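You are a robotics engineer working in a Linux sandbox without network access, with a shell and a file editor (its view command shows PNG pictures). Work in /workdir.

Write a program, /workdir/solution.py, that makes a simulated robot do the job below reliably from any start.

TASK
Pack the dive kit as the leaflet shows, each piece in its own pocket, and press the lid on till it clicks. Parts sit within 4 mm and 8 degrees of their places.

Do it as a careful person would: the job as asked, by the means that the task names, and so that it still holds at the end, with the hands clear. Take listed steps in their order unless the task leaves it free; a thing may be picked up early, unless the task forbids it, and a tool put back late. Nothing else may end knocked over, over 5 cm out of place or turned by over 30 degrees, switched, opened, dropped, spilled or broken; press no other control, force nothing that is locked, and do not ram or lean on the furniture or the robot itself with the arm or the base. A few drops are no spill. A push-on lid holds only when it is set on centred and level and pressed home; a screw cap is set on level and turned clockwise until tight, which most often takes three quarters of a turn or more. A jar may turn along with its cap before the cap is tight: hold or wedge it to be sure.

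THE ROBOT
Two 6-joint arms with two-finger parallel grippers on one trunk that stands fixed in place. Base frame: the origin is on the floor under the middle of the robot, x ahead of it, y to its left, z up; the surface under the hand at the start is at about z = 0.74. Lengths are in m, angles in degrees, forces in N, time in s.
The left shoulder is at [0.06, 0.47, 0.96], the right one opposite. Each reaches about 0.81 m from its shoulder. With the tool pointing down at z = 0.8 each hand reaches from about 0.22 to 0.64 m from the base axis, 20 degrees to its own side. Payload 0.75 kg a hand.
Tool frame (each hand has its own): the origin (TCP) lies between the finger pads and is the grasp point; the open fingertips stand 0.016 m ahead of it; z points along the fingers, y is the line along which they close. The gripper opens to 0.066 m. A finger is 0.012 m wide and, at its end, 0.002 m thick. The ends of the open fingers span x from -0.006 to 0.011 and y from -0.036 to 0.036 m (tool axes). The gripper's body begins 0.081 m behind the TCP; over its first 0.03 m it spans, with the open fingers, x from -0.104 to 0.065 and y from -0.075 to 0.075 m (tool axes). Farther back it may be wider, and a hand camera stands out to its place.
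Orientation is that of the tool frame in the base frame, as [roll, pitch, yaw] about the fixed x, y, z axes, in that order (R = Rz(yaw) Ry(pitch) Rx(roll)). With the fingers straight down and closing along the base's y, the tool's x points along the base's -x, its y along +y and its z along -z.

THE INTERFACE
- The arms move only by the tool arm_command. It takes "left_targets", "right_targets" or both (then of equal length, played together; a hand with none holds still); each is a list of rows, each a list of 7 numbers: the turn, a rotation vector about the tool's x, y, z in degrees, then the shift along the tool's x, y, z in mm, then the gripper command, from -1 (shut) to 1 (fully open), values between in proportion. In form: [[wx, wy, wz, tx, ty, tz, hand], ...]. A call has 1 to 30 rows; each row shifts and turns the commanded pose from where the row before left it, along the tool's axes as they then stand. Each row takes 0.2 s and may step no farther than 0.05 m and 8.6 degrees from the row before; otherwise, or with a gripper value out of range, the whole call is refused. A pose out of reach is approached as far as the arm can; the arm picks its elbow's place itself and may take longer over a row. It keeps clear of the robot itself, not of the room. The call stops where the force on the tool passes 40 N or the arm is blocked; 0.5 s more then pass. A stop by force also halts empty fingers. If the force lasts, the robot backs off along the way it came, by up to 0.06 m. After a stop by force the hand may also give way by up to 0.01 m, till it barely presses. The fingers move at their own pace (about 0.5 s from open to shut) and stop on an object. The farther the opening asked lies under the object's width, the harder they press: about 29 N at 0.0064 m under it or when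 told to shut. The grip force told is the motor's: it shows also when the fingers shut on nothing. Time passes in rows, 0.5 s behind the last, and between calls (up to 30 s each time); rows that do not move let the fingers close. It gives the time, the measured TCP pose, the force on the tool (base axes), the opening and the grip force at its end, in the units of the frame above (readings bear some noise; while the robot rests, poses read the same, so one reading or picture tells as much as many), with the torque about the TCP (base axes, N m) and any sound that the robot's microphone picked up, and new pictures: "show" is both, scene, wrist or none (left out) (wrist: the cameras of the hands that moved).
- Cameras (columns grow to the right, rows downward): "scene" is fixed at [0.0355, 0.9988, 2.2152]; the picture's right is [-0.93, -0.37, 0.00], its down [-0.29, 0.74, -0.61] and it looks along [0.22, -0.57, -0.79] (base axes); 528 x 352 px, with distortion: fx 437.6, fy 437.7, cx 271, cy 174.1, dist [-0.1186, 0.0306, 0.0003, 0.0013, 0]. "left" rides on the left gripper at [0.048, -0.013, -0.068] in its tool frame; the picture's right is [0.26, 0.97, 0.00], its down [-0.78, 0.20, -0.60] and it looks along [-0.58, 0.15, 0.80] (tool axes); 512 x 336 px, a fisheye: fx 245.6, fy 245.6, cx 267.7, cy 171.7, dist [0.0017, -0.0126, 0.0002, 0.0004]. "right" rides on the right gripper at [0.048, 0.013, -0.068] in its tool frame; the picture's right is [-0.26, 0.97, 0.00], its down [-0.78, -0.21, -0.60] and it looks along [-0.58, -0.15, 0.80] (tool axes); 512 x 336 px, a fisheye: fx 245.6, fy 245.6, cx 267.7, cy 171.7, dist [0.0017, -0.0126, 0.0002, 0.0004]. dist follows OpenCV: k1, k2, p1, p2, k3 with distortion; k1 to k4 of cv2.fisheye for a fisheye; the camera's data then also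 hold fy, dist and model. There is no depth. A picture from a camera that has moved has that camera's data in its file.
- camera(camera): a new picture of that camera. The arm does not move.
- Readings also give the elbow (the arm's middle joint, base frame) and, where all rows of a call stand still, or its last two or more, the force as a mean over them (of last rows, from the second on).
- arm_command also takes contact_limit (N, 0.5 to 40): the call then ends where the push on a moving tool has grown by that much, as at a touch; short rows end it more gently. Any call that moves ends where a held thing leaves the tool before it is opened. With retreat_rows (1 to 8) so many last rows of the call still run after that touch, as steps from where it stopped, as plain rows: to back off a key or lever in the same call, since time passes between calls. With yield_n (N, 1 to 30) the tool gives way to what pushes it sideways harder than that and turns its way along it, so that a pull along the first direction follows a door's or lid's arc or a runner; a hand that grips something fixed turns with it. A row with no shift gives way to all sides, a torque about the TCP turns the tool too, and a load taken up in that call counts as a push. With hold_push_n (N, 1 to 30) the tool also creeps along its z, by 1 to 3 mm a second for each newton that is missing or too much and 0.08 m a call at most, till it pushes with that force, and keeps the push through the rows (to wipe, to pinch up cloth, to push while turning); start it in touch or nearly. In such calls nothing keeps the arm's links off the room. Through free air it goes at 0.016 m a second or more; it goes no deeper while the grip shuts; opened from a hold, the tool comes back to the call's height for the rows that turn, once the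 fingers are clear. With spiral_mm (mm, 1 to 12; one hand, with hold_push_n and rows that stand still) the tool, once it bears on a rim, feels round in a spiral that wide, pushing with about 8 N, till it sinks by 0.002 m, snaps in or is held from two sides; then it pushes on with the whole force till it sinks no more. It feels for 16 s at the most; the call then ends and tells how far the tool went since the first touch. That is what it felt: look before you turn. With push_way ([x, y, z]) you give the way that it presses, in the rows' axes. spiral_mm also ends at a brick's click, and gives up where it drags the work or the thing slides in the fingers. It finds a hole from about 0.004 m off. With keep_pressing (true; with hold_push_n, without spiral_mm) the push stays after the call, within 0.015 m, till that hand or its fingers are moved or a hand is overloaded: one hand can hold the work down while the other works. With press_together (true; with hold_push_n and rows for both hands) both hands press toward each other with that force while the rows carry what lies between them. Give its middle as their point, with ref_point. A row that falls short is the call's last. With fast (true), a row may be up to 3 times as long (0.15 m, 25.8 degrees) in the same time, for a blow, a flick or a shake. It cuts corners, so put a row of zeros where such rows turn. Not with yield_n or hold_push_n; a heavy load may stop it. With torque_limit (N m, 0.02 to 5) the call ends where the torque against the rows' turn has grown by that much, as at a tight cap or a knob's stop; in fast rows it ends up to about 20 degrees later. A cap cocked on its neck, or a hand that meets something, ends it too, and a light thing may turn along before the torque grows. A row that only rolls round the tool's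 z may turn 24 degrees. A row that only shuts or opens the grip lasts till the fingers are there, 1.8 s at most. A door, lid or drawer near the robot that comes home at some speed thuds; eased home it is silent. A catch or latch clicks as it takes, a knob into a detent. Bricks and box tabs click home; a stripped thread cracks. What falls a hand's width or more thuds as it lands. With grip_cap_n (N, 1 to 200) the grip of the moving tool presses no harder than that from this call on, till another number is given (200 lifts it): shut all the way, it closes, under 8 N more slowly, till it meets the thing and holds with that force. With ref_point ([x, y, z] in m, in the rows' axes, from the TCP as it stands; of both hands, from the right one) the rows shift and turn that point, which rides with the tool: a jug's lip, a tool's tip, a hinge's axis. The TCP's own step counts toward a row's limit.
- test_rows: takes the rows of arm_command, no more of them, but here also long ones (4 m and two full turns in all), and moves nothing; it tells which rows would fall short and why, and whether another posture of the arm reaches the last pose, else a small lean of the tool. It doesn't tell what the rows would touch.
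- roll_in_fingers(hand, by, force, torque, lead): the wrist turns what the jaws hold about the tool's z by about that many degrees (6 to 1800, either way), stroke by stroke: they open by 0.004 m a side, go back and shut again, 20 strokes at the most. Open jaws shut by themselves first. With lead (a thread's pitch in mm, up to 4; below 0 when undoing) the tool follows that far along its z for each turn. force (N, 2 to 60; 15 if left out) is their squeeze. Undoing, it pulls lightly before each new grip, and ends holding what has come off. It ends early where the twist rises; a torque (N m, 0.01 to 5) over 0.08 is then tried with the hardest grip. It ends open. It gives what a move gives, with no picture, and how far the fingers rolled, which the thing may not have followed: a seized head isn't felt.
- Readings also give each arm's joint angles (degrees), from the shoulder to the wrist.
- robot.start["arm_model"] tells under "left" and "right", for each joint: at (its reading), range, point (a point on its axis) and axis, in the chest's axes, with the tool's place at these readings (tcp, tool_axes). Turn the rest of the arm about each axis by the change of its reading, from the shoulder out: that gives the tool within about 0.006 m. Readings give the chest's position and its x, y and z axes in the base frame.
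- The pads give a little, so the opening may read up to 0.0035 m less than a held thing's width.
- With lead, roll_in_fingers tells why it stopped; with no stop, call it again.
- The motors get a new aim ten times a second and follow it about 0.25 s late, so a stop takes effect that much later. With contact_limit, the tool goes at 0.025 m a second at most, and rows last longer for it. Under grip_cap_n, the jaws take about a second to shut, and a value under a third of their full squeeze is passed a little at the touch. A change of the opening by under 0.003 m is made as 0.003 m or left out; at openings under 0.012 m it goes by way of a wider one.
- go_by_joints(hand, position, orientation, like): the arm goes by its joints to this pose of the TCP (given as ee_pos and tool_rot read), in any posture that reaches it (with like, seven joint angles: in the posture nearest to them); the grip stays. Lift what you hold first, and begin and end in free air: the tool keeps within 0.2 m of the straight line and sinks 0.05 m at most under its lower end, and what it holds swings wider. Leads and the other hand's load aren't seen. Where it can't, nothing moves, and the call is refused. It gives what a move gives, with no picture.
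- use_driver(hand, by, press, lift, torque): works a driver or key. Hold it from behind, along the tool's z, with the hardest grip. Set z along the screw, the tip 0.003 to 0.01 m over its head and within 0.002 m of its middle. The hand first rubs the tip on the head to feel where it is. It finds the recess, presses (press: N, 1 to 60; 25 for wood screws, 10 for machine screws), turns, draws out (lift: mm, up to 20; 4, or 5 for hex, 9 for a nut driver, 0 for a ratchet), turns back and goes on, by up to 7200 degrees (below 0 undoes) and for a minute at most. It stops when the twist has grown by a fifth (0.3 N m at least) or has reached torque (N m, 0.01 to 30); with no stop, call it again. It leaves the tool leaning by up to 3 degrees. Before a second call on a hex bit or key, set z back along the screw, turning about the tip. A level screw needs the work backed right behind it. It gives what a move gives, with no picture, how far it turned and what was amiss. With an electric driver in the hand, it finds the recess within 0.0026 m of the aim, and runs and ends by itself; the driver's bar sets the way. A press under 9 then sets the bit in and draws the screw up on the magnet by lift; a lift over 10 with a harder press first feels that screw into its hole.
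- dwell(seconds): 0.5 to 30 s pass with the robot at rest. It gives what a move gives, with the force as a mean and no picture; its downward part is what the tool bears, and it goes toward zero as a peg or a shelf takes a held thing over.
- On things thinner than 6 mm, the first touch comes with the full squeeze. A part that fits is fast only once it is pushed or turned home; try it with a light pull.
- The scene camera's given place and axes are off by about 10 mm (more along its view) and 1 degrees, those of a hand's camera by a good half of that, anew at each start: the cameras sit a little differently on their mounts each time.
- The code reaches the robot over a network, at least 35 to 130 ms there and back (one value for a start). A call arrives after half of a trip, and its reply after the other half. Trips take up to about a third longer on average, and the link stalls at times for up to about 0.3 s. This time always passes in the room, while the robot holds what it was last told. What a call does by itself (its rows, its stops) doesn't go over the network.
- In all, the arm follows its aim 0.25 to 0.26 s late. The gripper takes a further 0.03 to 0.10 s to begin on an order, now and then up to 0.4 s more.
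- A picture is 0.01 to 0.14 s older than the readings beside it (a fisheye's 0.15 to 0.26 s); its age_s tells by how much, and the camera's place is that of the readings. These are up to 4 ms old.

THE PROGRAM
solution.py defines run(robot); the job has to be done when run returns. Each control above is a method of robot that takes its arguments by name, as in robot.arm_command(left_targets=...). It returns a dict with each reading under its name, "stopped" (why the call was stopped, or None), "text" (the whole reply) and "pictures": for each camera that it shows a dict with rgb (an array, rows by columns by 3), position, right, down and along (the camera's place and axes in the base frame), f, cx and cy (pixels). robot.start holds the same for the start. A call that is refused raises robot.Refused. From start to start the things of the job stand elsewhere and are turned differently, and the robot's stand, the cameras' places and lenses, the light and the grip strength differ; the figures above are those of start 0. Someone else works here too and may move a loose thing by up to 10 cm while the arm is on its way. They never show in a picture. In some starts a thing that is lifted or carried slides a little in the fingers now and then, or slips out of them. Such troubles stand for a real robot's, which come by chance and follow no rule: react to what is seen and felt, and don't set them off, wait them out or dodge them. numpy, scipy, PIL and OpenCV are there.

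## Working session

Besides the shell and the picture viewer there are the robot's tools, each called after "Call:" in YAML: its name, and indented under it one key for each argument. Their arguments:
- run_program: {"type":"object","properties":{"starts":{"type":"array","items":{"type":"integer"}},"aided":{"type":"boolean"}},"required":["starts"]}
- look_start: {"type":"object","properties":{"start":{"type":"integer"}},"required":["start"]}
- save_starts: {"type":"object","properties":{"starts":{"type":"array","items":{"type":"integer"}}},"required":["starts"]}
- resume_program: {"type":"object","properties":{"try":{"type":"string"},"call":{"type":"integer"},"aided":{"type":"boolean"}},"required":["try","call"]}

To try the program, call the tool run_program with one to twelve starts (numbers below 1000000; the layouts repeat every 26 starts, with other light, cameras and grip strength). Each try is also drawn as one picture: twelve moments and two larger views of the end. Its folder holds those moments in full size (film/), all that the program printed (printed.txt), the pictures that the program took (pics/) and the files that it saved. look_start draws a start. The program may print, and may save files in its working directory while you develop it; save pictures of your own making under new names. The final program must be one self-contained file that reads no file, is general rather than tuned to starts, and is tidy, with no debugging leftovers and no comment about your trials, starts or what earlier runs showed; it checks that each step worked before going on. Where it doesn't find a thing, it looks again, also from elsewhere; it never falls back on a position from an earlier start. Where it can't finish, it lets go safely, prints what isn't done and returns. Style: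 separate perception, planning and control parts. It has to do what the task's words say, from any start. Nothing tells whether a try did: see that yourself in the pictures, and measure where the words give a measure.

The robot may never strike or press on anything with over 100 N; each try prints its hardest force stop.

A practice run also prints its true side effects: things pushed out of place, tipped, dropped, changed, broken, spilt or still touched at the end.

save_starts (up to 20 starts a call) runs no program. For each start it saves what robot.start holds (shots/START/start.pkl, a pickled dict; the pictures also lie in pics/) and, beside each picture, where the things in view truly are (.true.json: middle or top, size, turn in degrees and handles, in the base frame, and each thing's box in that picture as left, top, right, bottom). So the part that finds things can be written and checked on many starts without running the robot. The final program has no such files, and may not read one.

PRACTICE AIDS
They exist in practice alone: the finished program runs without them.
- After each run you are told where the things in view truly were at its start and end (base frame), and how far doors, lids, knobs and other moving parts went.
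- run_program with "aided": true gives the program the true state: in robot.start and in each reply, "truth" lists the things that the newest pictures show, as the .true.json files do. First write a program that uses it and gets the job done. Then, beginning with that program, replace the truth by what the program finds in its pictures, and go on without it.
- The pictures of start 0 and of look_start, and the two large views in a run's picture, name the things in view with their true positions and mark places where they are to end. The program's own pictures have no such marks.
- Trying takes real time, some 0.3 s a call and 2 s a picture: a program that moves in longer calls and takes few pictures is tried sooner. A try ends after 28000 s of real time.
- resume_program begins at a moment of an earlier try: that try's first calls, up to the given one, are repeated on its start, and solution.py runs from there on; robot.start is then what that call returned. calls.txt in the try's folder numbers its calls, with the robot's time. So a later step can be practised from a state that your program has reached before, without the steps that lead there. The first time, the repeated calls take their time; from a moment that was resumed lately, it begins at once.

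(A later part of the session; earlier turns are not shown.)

View /workdir/view/s0_scene.png

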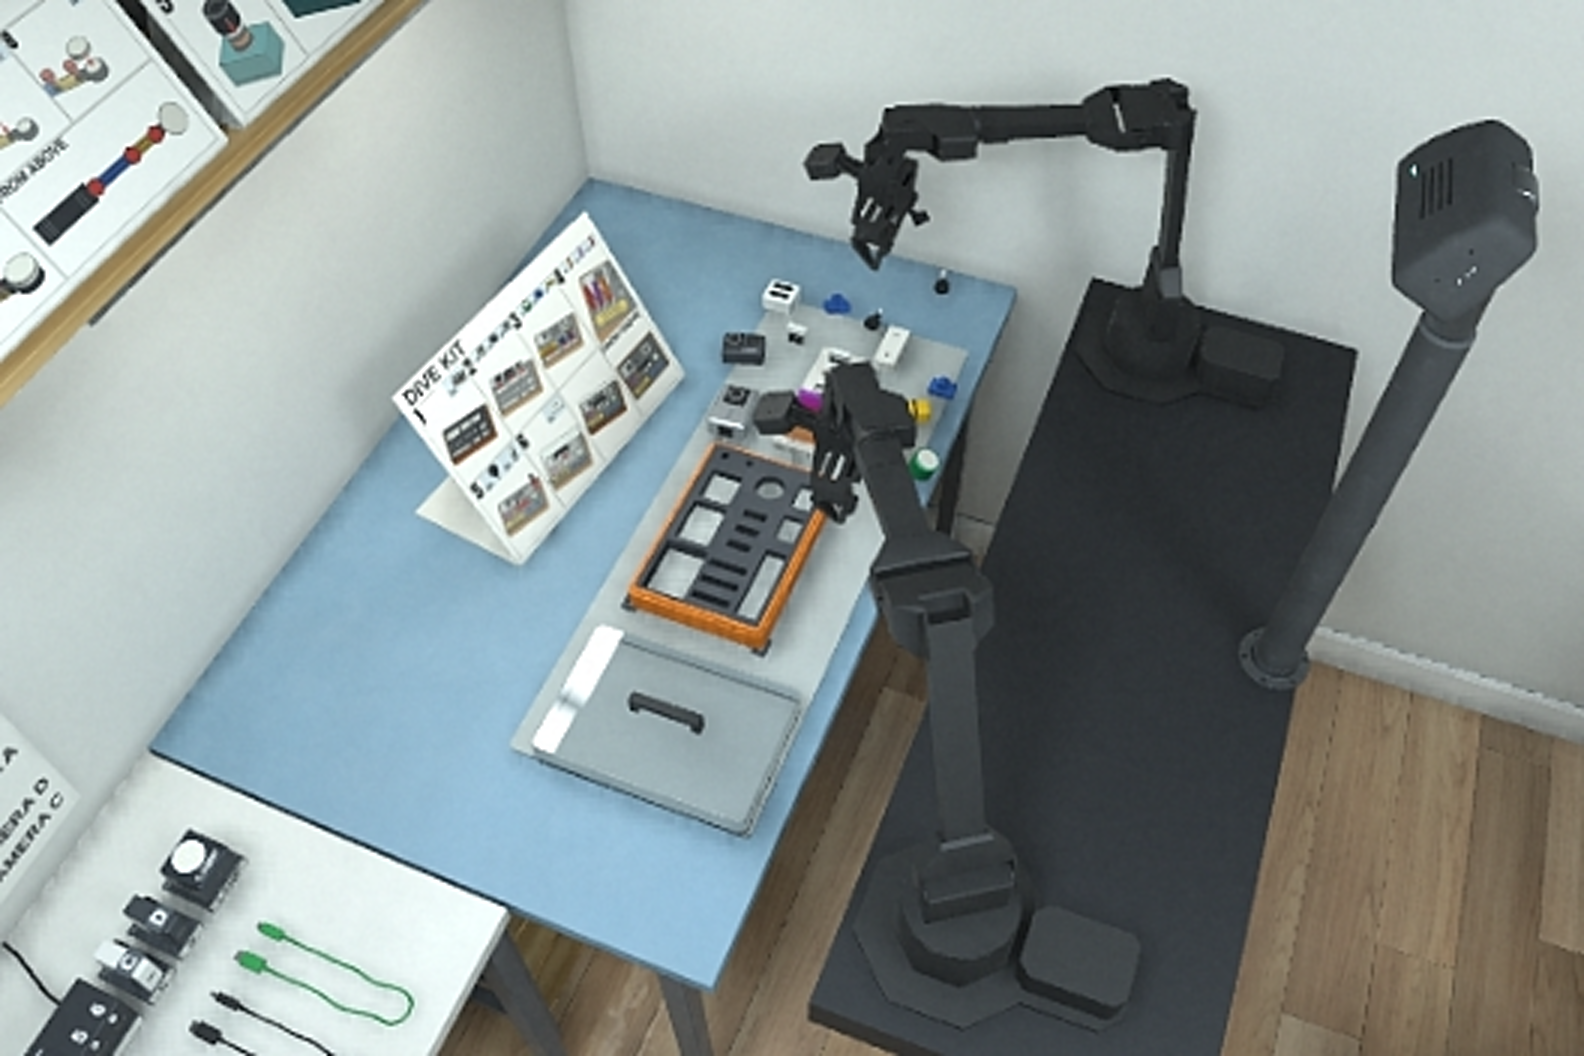

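View /workdir/view/s0_left.png

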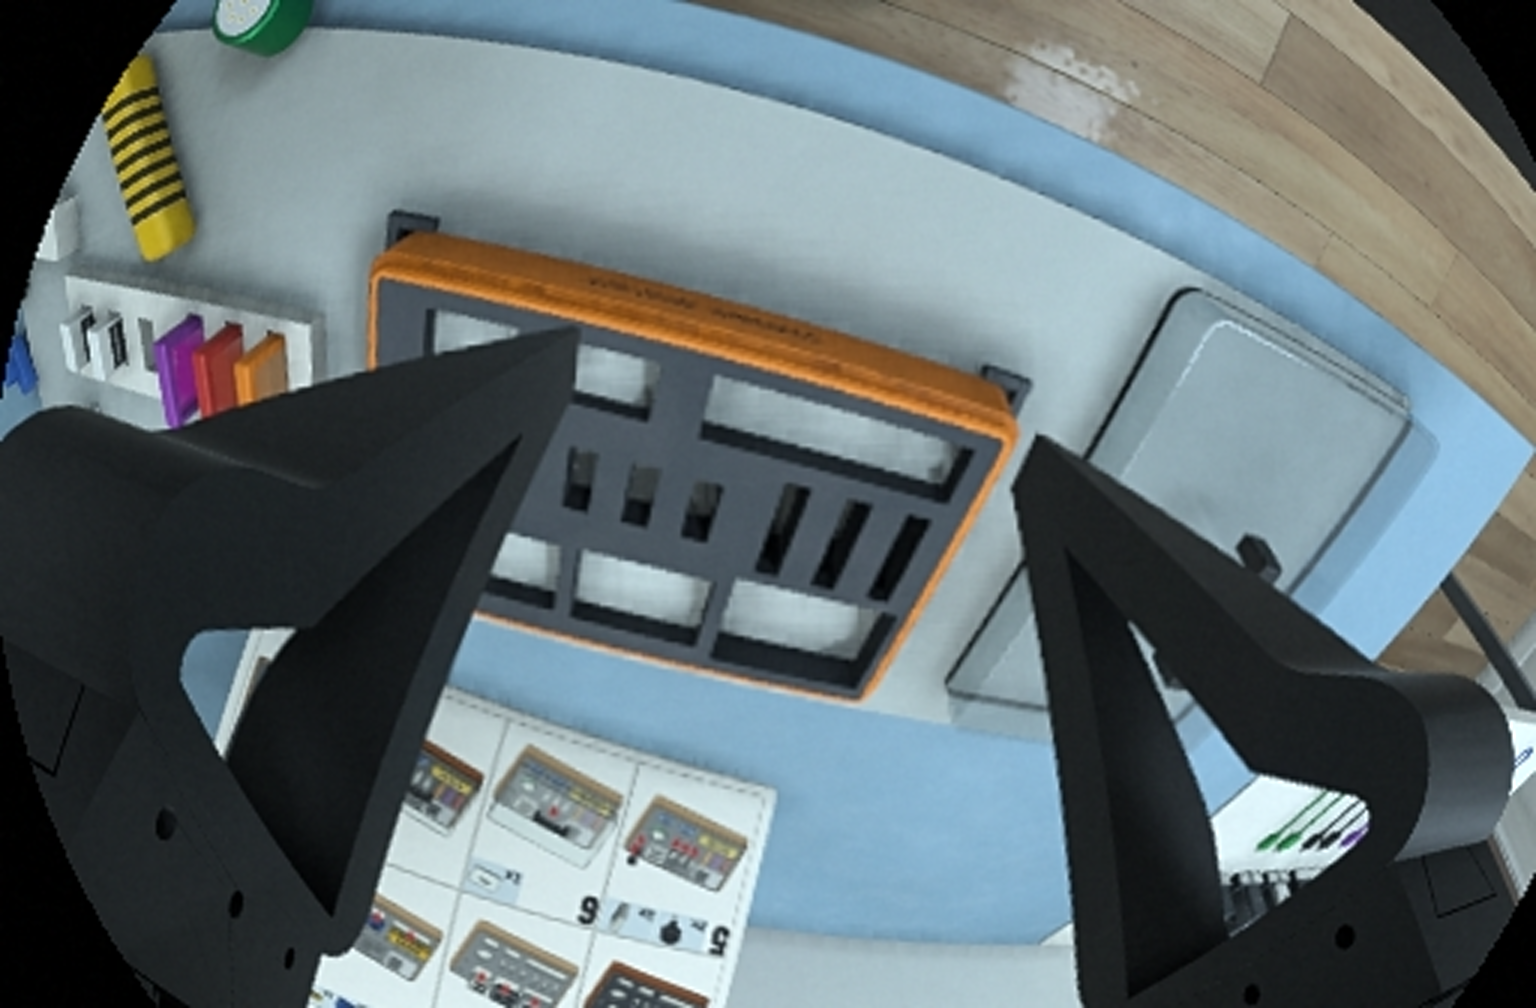

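View /workdir/view/s0_right.png

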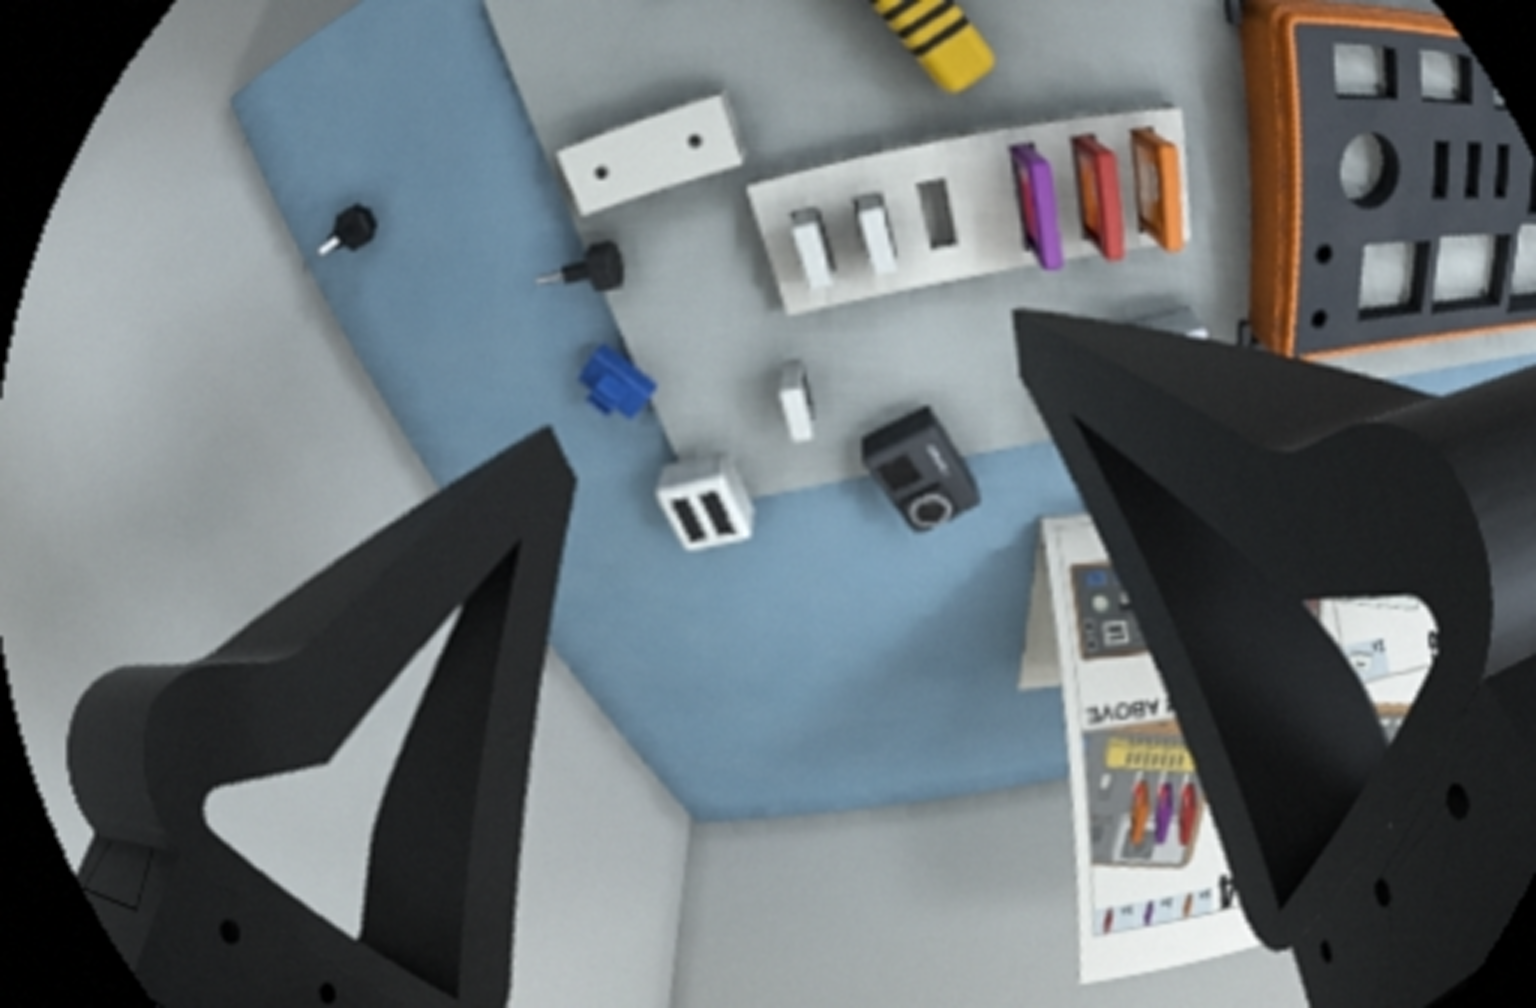

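```bash
cd /workdir; python3 -c "
import json
for s in range(26):
    print('--- start',s)
    seen={}
    for c in ['scene','left','right']:
        t=json.load(open(f'shots/{s}/pics/000_{c}.true.json'))['things']
        for x in t:
            seen[(x['name'],tuple(x['centre']))]=x
    for k,x in sorted(seen.items()):
        print('  %-18s %s yaw %7.1f tilt %3d z %s size %s'%(x['name'],x['centre'],x['yaw'],x['tilt'],x['foot_top_z'],x['size']))
" > alltrue.txt; head -120 alltrue.txt
python3 -c "
import cv2, numpy as np
for k in range(0,26,9):
    ims=[cv2.imread(f'shots/{s}/pics/000_scene.png') if s<26 else np.zeros((352,528,3),np.uint8) for s in range(k,k+9)]
    for s,i in enumerate(ims): cv2.putText(i,str(s+k),(5,25),0,1,(0,0,255),2)
    cv2.imwrite(f'view/scenes{k}.png',np.vstack([np.hstack(ims[r*3:r*3+3]) for r in range(3)]))
"
```

```text
--- start 0
  black knob screw   [0.411, -0.587, 0.762] yaw    22.0 tilt 180 z [0.74, 0.785] size [0.025, 0.025, 0.045]
  black knob screw   [0.482, -0.464, 0.761] yaw   173.0 tilt  90 z [0.747, 0.775] size [0.025, 0.025, 0.045]
  blue buckle        [0.337, -0.359, 0.761] yaw  -178.0 tilt   0 z [0.748, 0.774] size [0.04, 0.026, 0.026]
  blue buckle        [0.553, -0.474, 0.758] yaw    36.0 tilt  15 z [0.739, 0.776] size [0.04, 0.026, 0.026]
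  clear case lid     [0.475, 0.325, 0.779] yaw     1.0 tilt   0 z [0.748, 0.81] size [0.286, 0.196, 0.062]
  green dive light   [0.315, -0.2, 0.76] yaw  -167.0 tilt  20 z [0.738, 0.783] size [0.04, 0.04, 0.03]
  kit camera         [0.65, -0.32, 0.763] yaw    18.0 tilt   0 z [0.748, 0.779] size [0.066, 0.046, 0.031]
  orange filter      [0.5, -0.18, 0.774] yaw     0.0 tilt   0 z [0.752, 0.796] size [0.052, 0.01, 0.044]
  purple filter      [0.5, -0.24, 0.774] yaw     0.0 tilt   0 z [0.752, 0.796] size [0.052, 0.01, 0.044]
  red filter         [0.5, -0.21, 0.774] yaw     0.0 tilt   0 z [0.752, 0.796] size [0.052, 0.01, 0.044]
  silver housing     [0.61, -0.19, 0.768] yaw   -85.0 tilt   0 z [0.748, 0.788] size [0.08, 0.058, 0.04]
  twin charger       [0.64, -0.449, 0.762] yaw     1.0 tilt   0 z [0.748, 0.776] size [0.05, 0.044, 0.028]
  white battery      [0.5, -0.345, 0.769] yaw     0.0 tilt   0 z [0.752, 0.786] size [0.032, 0.011, 0.034]
  white battery      [0.5, -0.315, 0.769] yaw     0.0 tilt   0 z [0.752, 0.786] size [0.032, 0.011, 0.034]
  white battery      [0.583, -0.376, 0.765] yaw    -4.0 tilt   0 z [0.748, 0.782] size [0.032, 0.011, 0.034]
  yellow float       [0.389, -0.279, 0.762] yaw  -156.0 tilt   0 z [0.748, 0.776] size [0.11, 0.028, 0.028]
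--- start 1
  black knob screw   [0.471, -0.407, 0.761] yaw    17.0 tilt  90 z [0.748, 0.773] size [0.025, 0.025, 0.045]
  black knob screw   [0.576, -0.29, 0.761] yaw    71.0 tilt  90 z [0.748, 0.773] size [0.025, 0.025, 0.045]
  blue buckle        [0.353, -0.352, 0.761] yaw   132.0 tilt   0 z [0.748, 0.774] size [0.04, 0.026, 0.026]
  blue buckle        [0.417, -0.528, 0.753] yaw   102.0 tilt   0 z [0.74, 0.766] size [0.04, 0.026, 0.026]
  clear case lid     [0.476, 0.349, 0.779] yaw    35.0 tilt   0 z [0.748, 0.81] size [0.286, 0.196, 0.062]
  green dive light   [0.684, -0.247, 0.755] yaw  -178.0 tilt   0 z [0.74, 0.77] size [0.04, 0.04, 0.03]
  kit camera         [0.496, -0.542, 0.755] yaw  -170.0 tilt   0 z [0.74, 0.771] size [0.066, 0.046, 0.031]
  orange filter      [0.5, -0.18, 0.774] yaw     0.0 tilt   0 z [0.752, 0.796] size [0.052, 0.01, 0.044]
  purple filter      [0.5, -0.24, 0.774] yaw     0.0 tilt   0 z [0.752, 0.796] size [0.052, 0.01, 0.044]
  red filter         [0.5, -0.21, 0.774] yaw     0.0 tilt   0 z [0.752, 0.796] size [0.052, 0.01, 0.044]
  silver housing     [0.701, -0.397, 0.764] yaw    42.0 tilt   6 z [0.74, 0.788] size [0.08, 0.058, 0.04]
  twin charger       [0.587, -0.387, 0.762] yaw   -49.0 tilt   0 z [0.748, 0.776] size [0.05, 0.044, 0.028]
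  white battery      [0.5, -0.345, 0.769] yaw     0.0 tilt   0 z [0.752, 0.786] size [0.032, 0.011, 0.034]
  white battery      [0.5, -0.315, 0.769] yaw     0.0 tilt   0 z [0.752, 0.786] size [0.032, 0.011, 0.034]
  white battery      [0.65, -0.48, 0.757] yaw   166.0 tilt   0 z [0.74, 0.774] size [0.032, 0.011, 0.034]
  yellow float       [0.352, -0.225, 0.762] yaw   159.0 tilt   0 z [0.748, 0.776] size [0.11, 0.028, 0.028]
--- start 2
  black knob screw   [0.333, -0.547, 0.762] yaw   -33.0 tilt 180 z [0.74, 0.785] size [0.025, 0.025, 0.045]
  black knob screw   [0.643, -0.551, 0.762] yaw    -4.0 tilt 180 z [0.74, 0.785] size [0.025, 0.025, 0.045]
  blue buckle        [0.318, -0.473, 0.753] yaw   -12.0 tilt   0 z [0.74, 0.766] size [0.04, 0.026, 0.026]
  blue buckle        [0.585, -0.388, 0.761] yaw   -46.0 tilt   0 z [0.748, 0.774] size [0.04, 0.026, 0.026]
  clear case lid     [0.565, 0.348, 0.778] yaw   -91.0 tilt   2 z [0.74, 0.816] size [0.286, 0.196, 0.062]
  green dive light   [0.503, -0.452, 0.763] yaw    39.0 tilt   0 z [0.748, 0.778] size [0.04, 0.04, 0.03]
  kit camera         [0.671, -0.316, 0.761] yaw  -121.0 tilt   9 z [0.74, 0.782] size [0.066, 0.046, 0.031]
  orange filter      [0.5, -0.18, 0.774] yaw     0.0 tilt   0 z [0.752, 0.796] size [0.052, 0.01, 0.044]
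  purple filter      [0.5, -0.24, 0.774] yaw     0.0 tilt   0 z [0.752, 0.796] size [0.052, 0.01, 0.044]
  red filter         [0.5, -0.21, 0.774] yaw     0.0 tilt   0 z [0.752, 0.796] size [0.052, 0.01, 0.044]
  silver housing     [0.631, -0.188, 0.768] yaw   -25.0 tilt   0 z [0.748, 0.788] size [0.08, 0.058, 0.04]
  twin charger       [0.596, -0.469, 0.76] yaw   -64.0 tilt  13 z [0.74, 0.781] size [0.05, 0.044, 0.028]
  white battery      [0.5, -0.345, 0.769] yaw     0.0 tilt   0 z [0.752, 0.786] size [0.032, 0.011, 0.034]
  white battery      [0.5, -0.315, 0.769] yaw     0.0 tilt   0 z [0.752, 0.786] size [0.032, 0.011, 0.034]
  white battery      [0.566, -0.298, 0.765] yaw   -33.0 tilt   0 z [0.748, 0.782] size [0.032, 0.011, 0.034]
  yellow float       [0.393, -0.173, 0.762] yaw   -27.0 tilt   0 z [0.748, 0.776] size [0.11, 0.028, 0.028]
--- start 3
  black knob screw   [0.422, -0.167, 0.761] yaw  -165.0 tilt  90 z [0.748, 0.773] size [0.025, 0.025, 0.045]
  black knob screw   [0.603, -0.425, 0.761] yaw    83.0 tilt  90 z [0.748, 0.773] size [0.025, 0.025, 0.045]
  blue buckle        [0.319, -0.431, 0.76] yaw    40.0 tilt  20 z [0.739, 0.78] size [0.04, 0.026, 0.026]
  blue buckle        [0.566, -0.543, 0.753] yaw    47.0 tilt   0 z [0.74, 0.766] size [0.04, 0.026, 0.026]
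  clear case lid     [0.5, 0.308, 0.779] yaw     0.0 tilt   0 z [0.748, 0.81] size [0.286, 0.196, 0.062]
  green dive light   [0.436, -0.513, 0.755] yaw    66.0 tilt   0 z [0.74, 0.77] size [0.04, 0.04, 0.03]
  kit camera         [0.722, -0.331, 0.755] yaw   179.0 tilt   0 z [0.74, 0.771] size [0.066, 0.046, 0.031]
  orange filter      [0.5, -0.18, 0.774] yaw     0.0 tilt   0 z [0.752, 0.796] size [0.052, 0.01, 0.044]
  purple filter      [0.5, -0.24, 0.774] yaw     0.0 tilt   0 z [0.752, 0.796] size [0.052, 0.01, 0.044]
  red filter         [0.5, -0.21, 0.774] yaw     0.0 tilt   0 z [0.752, 0.796] size [0.052, 0.01, 0.044]
  silver housing     [0.665, -0.134, 0.766] yaw   -93.0 tilt  13 z [0.74, 0.793] size [0.08, 0.058, 0.04]
  twin charger       [0.68, -0.468, 0.758] yaw  -165.0 tilt  11 z [0.74, 0.777] size [0.05, 0.044, 0.028]
  white battery      [0.449, -0.324, 0.765] yaw   -48.0 tilt   0 z [0.748, 0.782] size [0.032, 0.011, 0.034]
  white battery      [0.5, -0.345, 0.769] yaw     0.0 tilt   0 z [0.752, 0.786] size [0.032, 0.011, 0.034]
  white battery      [0.617, -0.316, 0.765] yaw   114.0 tilt   0 z [0.748, 0.782] size [0.032, 0.011, 0.034]
  yellow float       [0.339, -0.224, 0.762] yaw    55.0 tilt   0 z [0.748, 0.776] size [0.11, 0.028, 0.028]
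--- start 4
  black knob screw   [0.343, -0.477, 0.765] yaw  -161.0 tilt 160 z [0.739, 0.792] size [0.025, 0.025, 0.045]
  black knob screw   [0.42, -0.315, 0.761] yaw   114.0 tilt  90 z [0.748, 0.773] size [0.025, 0.025, 0.045]
  blue buckle        [0.309, -0.207, 0.757] yaw  -103.0 tilt  24 z [0.739, 0.774] size [0.04, 0.026, 0.026]
  blue buckle        [0.694, -0.463, 0.753] yaw  -162.0 tilt   0 z [0.74, 0.766] size [0.04, 0.026, 0.026]
  clear case lid     [0.576, 0.336, 0.779] yaw    13.0 tilt   0 z [0.748, 0.81] size [0.286, 0.196, 0.062]
  green dive light   [0.5, -0.433, 0.763] yaw    -2.0 tilt   0 z [0.748, 0.778] size [0.04, 0.04, 0.03]
  kit camera         [0.335, -0.293, 0.763] yaw    79.0 tilt   0 z [0.748, 0.779] size [0.066, 0.046, 0.031]
  orange filter      [0.5, -0.18, 0.774] yaw     0.0 tilt   0 z [0.752, 0.796] size [0.052, 0.01, 0.044]
  purple filter      [0.5, -0.24, 0.774] yaw     0.0 tilt   0 z [0.752, 0.796] size [0.052, 0.01, 0.044]
  red filter         [0.5, -0.21, 0.774] yaw     0.0 tilt   0 z [0.752, 0.796] size [0.052, 0.01, 0.044]
  silver housing     [0.623, -0.204, 0.768] yaw  -129.0 tilt   0 z [0.748, 0.788] size [0.08, 0.058, 0.04]
  twin charger       [0.62, -0.327, 0.762] yaw    -6.0 tilt   0 z [0.748, 0.776] size [0.05, 0.044, 0.028]
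  white battery      [0.5, -0.345, 0.769] yaw     0.0 tilt   0 z [0.752, 0.786] size [0.032, 0.011, 0.034]
  white battery      [0.5, -0.315, 0.769] yaw     0.0 tilt   0 z [0.752, 0.786] size [0.032, 0.011, 0.034]
  white battery      [0.523, -0.515, 0.757] yaw  -131.0 tilt   0 z [0.74, 0.774] size [0.032, 0.011, 0.034]
  yellow float       [0.358, -0.092, 0.762] yaw  -105.0 tilt   0 z [0.748, 0.776] size [0.11, 0.028, 0.028]
--- start 5
  black knob screw   [0.383, -0.334, 0.753] yaw   -88.0 tilt  91 z [0.738, 0.768] size [0.025, 0.025, 0.045]
  black knob screw   [0.695, -0.354, 0.753] yaw    90.0 tilt  91 z [0.736, 0.77] size [0.025, 0.025, 0.045]
  blue buckle        [0.383, -0.45, 0.761] yaw  -145.0 tilt   0 z [0.748, 0.774] size [0.04, 0.026, 0.026]
  blue buckle        [0.415, -0.088, 0.761] yaw  -116.0 tilt   0 z [0.748, 0.774] size [0.04, 0.026, 0.026]
  clear case lid     [0.629, 0.337, 0.779] yaw  -172.0 tilt   3 z [0.74, 0.818] size [0.286, 0.196, 0.062]
  green dive light   [0.641, -0.398, 0.763] yaw   -96.0 tilt   0 z [0.748, 0.778] size [0.04, 0.04, 0.03]
  kit camera         [0.446, -0.302, 0.763] yaw   174.0 tilt   0 z [0.748, 0.779] size [0.066, 0.046, 0.031]
  orange filter      [0.55, -0.18, 0.774] yaw     0.0 tilt   0 z [0.752, 0.796] size [0.052, 0.01, 0.044]
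  purple filter      [0.55, -0.24, 0.774] yaw     0.0 tilt   0 z [0.752, 0.796] size [0.052, 0.01, 0.044]
  red filter         [0.55, -0.21, 0.774] yaw     0.0 tilt   0 z [0.752, 0.796] size [0.052, 0.01, 0.044]
  silver housing     [0.699, -0.246, 0.768] yaw   -67.0 tilt   0 z [0.748, 0.788] size [0.08, 0.058, 0.04]
  twin charger       [0.711, -0.519, 0.754] yaw    77.0 tilt   0 z [0.74, 0.768] size [0.05, 0.044, 0.028]
  white battery      [0.53, -0.522, 0.757] yaw    89.0 tilt   0 z [0.74, 0.774] size [0.032, 0.011, 0.034]
  white battery      [0.55, -0.315, 0.769] yaw     0.0 tilt   0 z [0.752, 0.786] size [0.032, 0.011, 0.034]
  white battery      [0.575, -0.397, 0.765] yaw   -47.0 tilt   0 z [0.748, 0.782] size [0.032, 0.011, 0.034]
  yellow float       [0.434, -0.167, 0.762] yaw  -179.0 tilt   0 z [0.748, 0.776] size [0.11, 0.028, 0.028]
--- start 6
  black knob screw   [0.408, -0.191, 0.761] yaw  -112.0 tilt  90 z [0.748, 0.773] size [0.025, 0.025, 0.045]
  black knob screw   [0.567, -0.175, 0.761] yaw    30.0 tilt  90 z [0.748, 0.773] size [0.025, 0.025, 0.045]
  blue buckle        [0.344, -0.546, 0.753] yaw    37.0 tilt   0 z [0.74, 0.766] size [0.04, 0.026, 0.026]
  blue buckle        [0.645, -0.268, 0.761] yaw  -161.0 tilt   0 z [0.748, 0.774] size [0.04, 0.026, 0.026]
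  clear case lid     [0.523, 0.341, 0.779] yaw   179.0 tilt   3 z [0.74, 0.817] size [0.286, 0.196, 0.062]
  green dive light   [0.437, -0.527, 0.755] yaw   -74.0 tilt   0 z [0.74, 0.77] size [0.04, 0.04, 0.03]
  kit camera         [0.336, -0.159, 0.763] yaw   161.0 tilt   0 z [0.748, 0.779] size [0.066, 0.046, 0.031]
  orange filter      [0.5, -0.18, 0.774] yaw     0.0 tilt   0 z [0.752, 0.796] size [0.052, 0.01, 0.044]
  purple filter      [0.5, -0.24, 0.774] yaw     0.0 tilt   0 z [0.752, 0.796] size [0.052, 0.01, 0.044]
  red filter         [0.5, -0.21, 0.774] yaw     0.0 tilt   0 z [0.752, 0.796] size [0.052, 0.01, 0.044]
  silver housing     [0.669, -0.184, 0.766] yaw   -93.0 tilt  12 z [0.74, 0.792] size [0.08, 0.058, 0.04]
  twin charger       [0.624, -0.433, 0.762] yaw  -136.0 tilt   0 z [0.748, 0.776] size [0.05, 0.044, 0.028]
  white battery      [0.448, -0.328, 0.765] yaw   134.0 tilt   0 z [0.748, 0.782] size [0.032, 0.011, 0.034]
  white battery      [0.5, -0.345, 0.769] yaw     0.0 tilt   0 z [0.752, 0.786] size [0.032, 0.011, 0.034]
  white battery      [0.551, -0.317, 0.765] yaw    98.0 tilt   0 z [0.748, 0.782] size [0.032, 0.011, 0.034]
  yellow float       [0.362, -0.299, 0.762] yaw   -31.0 tilt   0 z [0.748, 0.776] size [0.11, 0.028, 0.028]
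--- start 7
```

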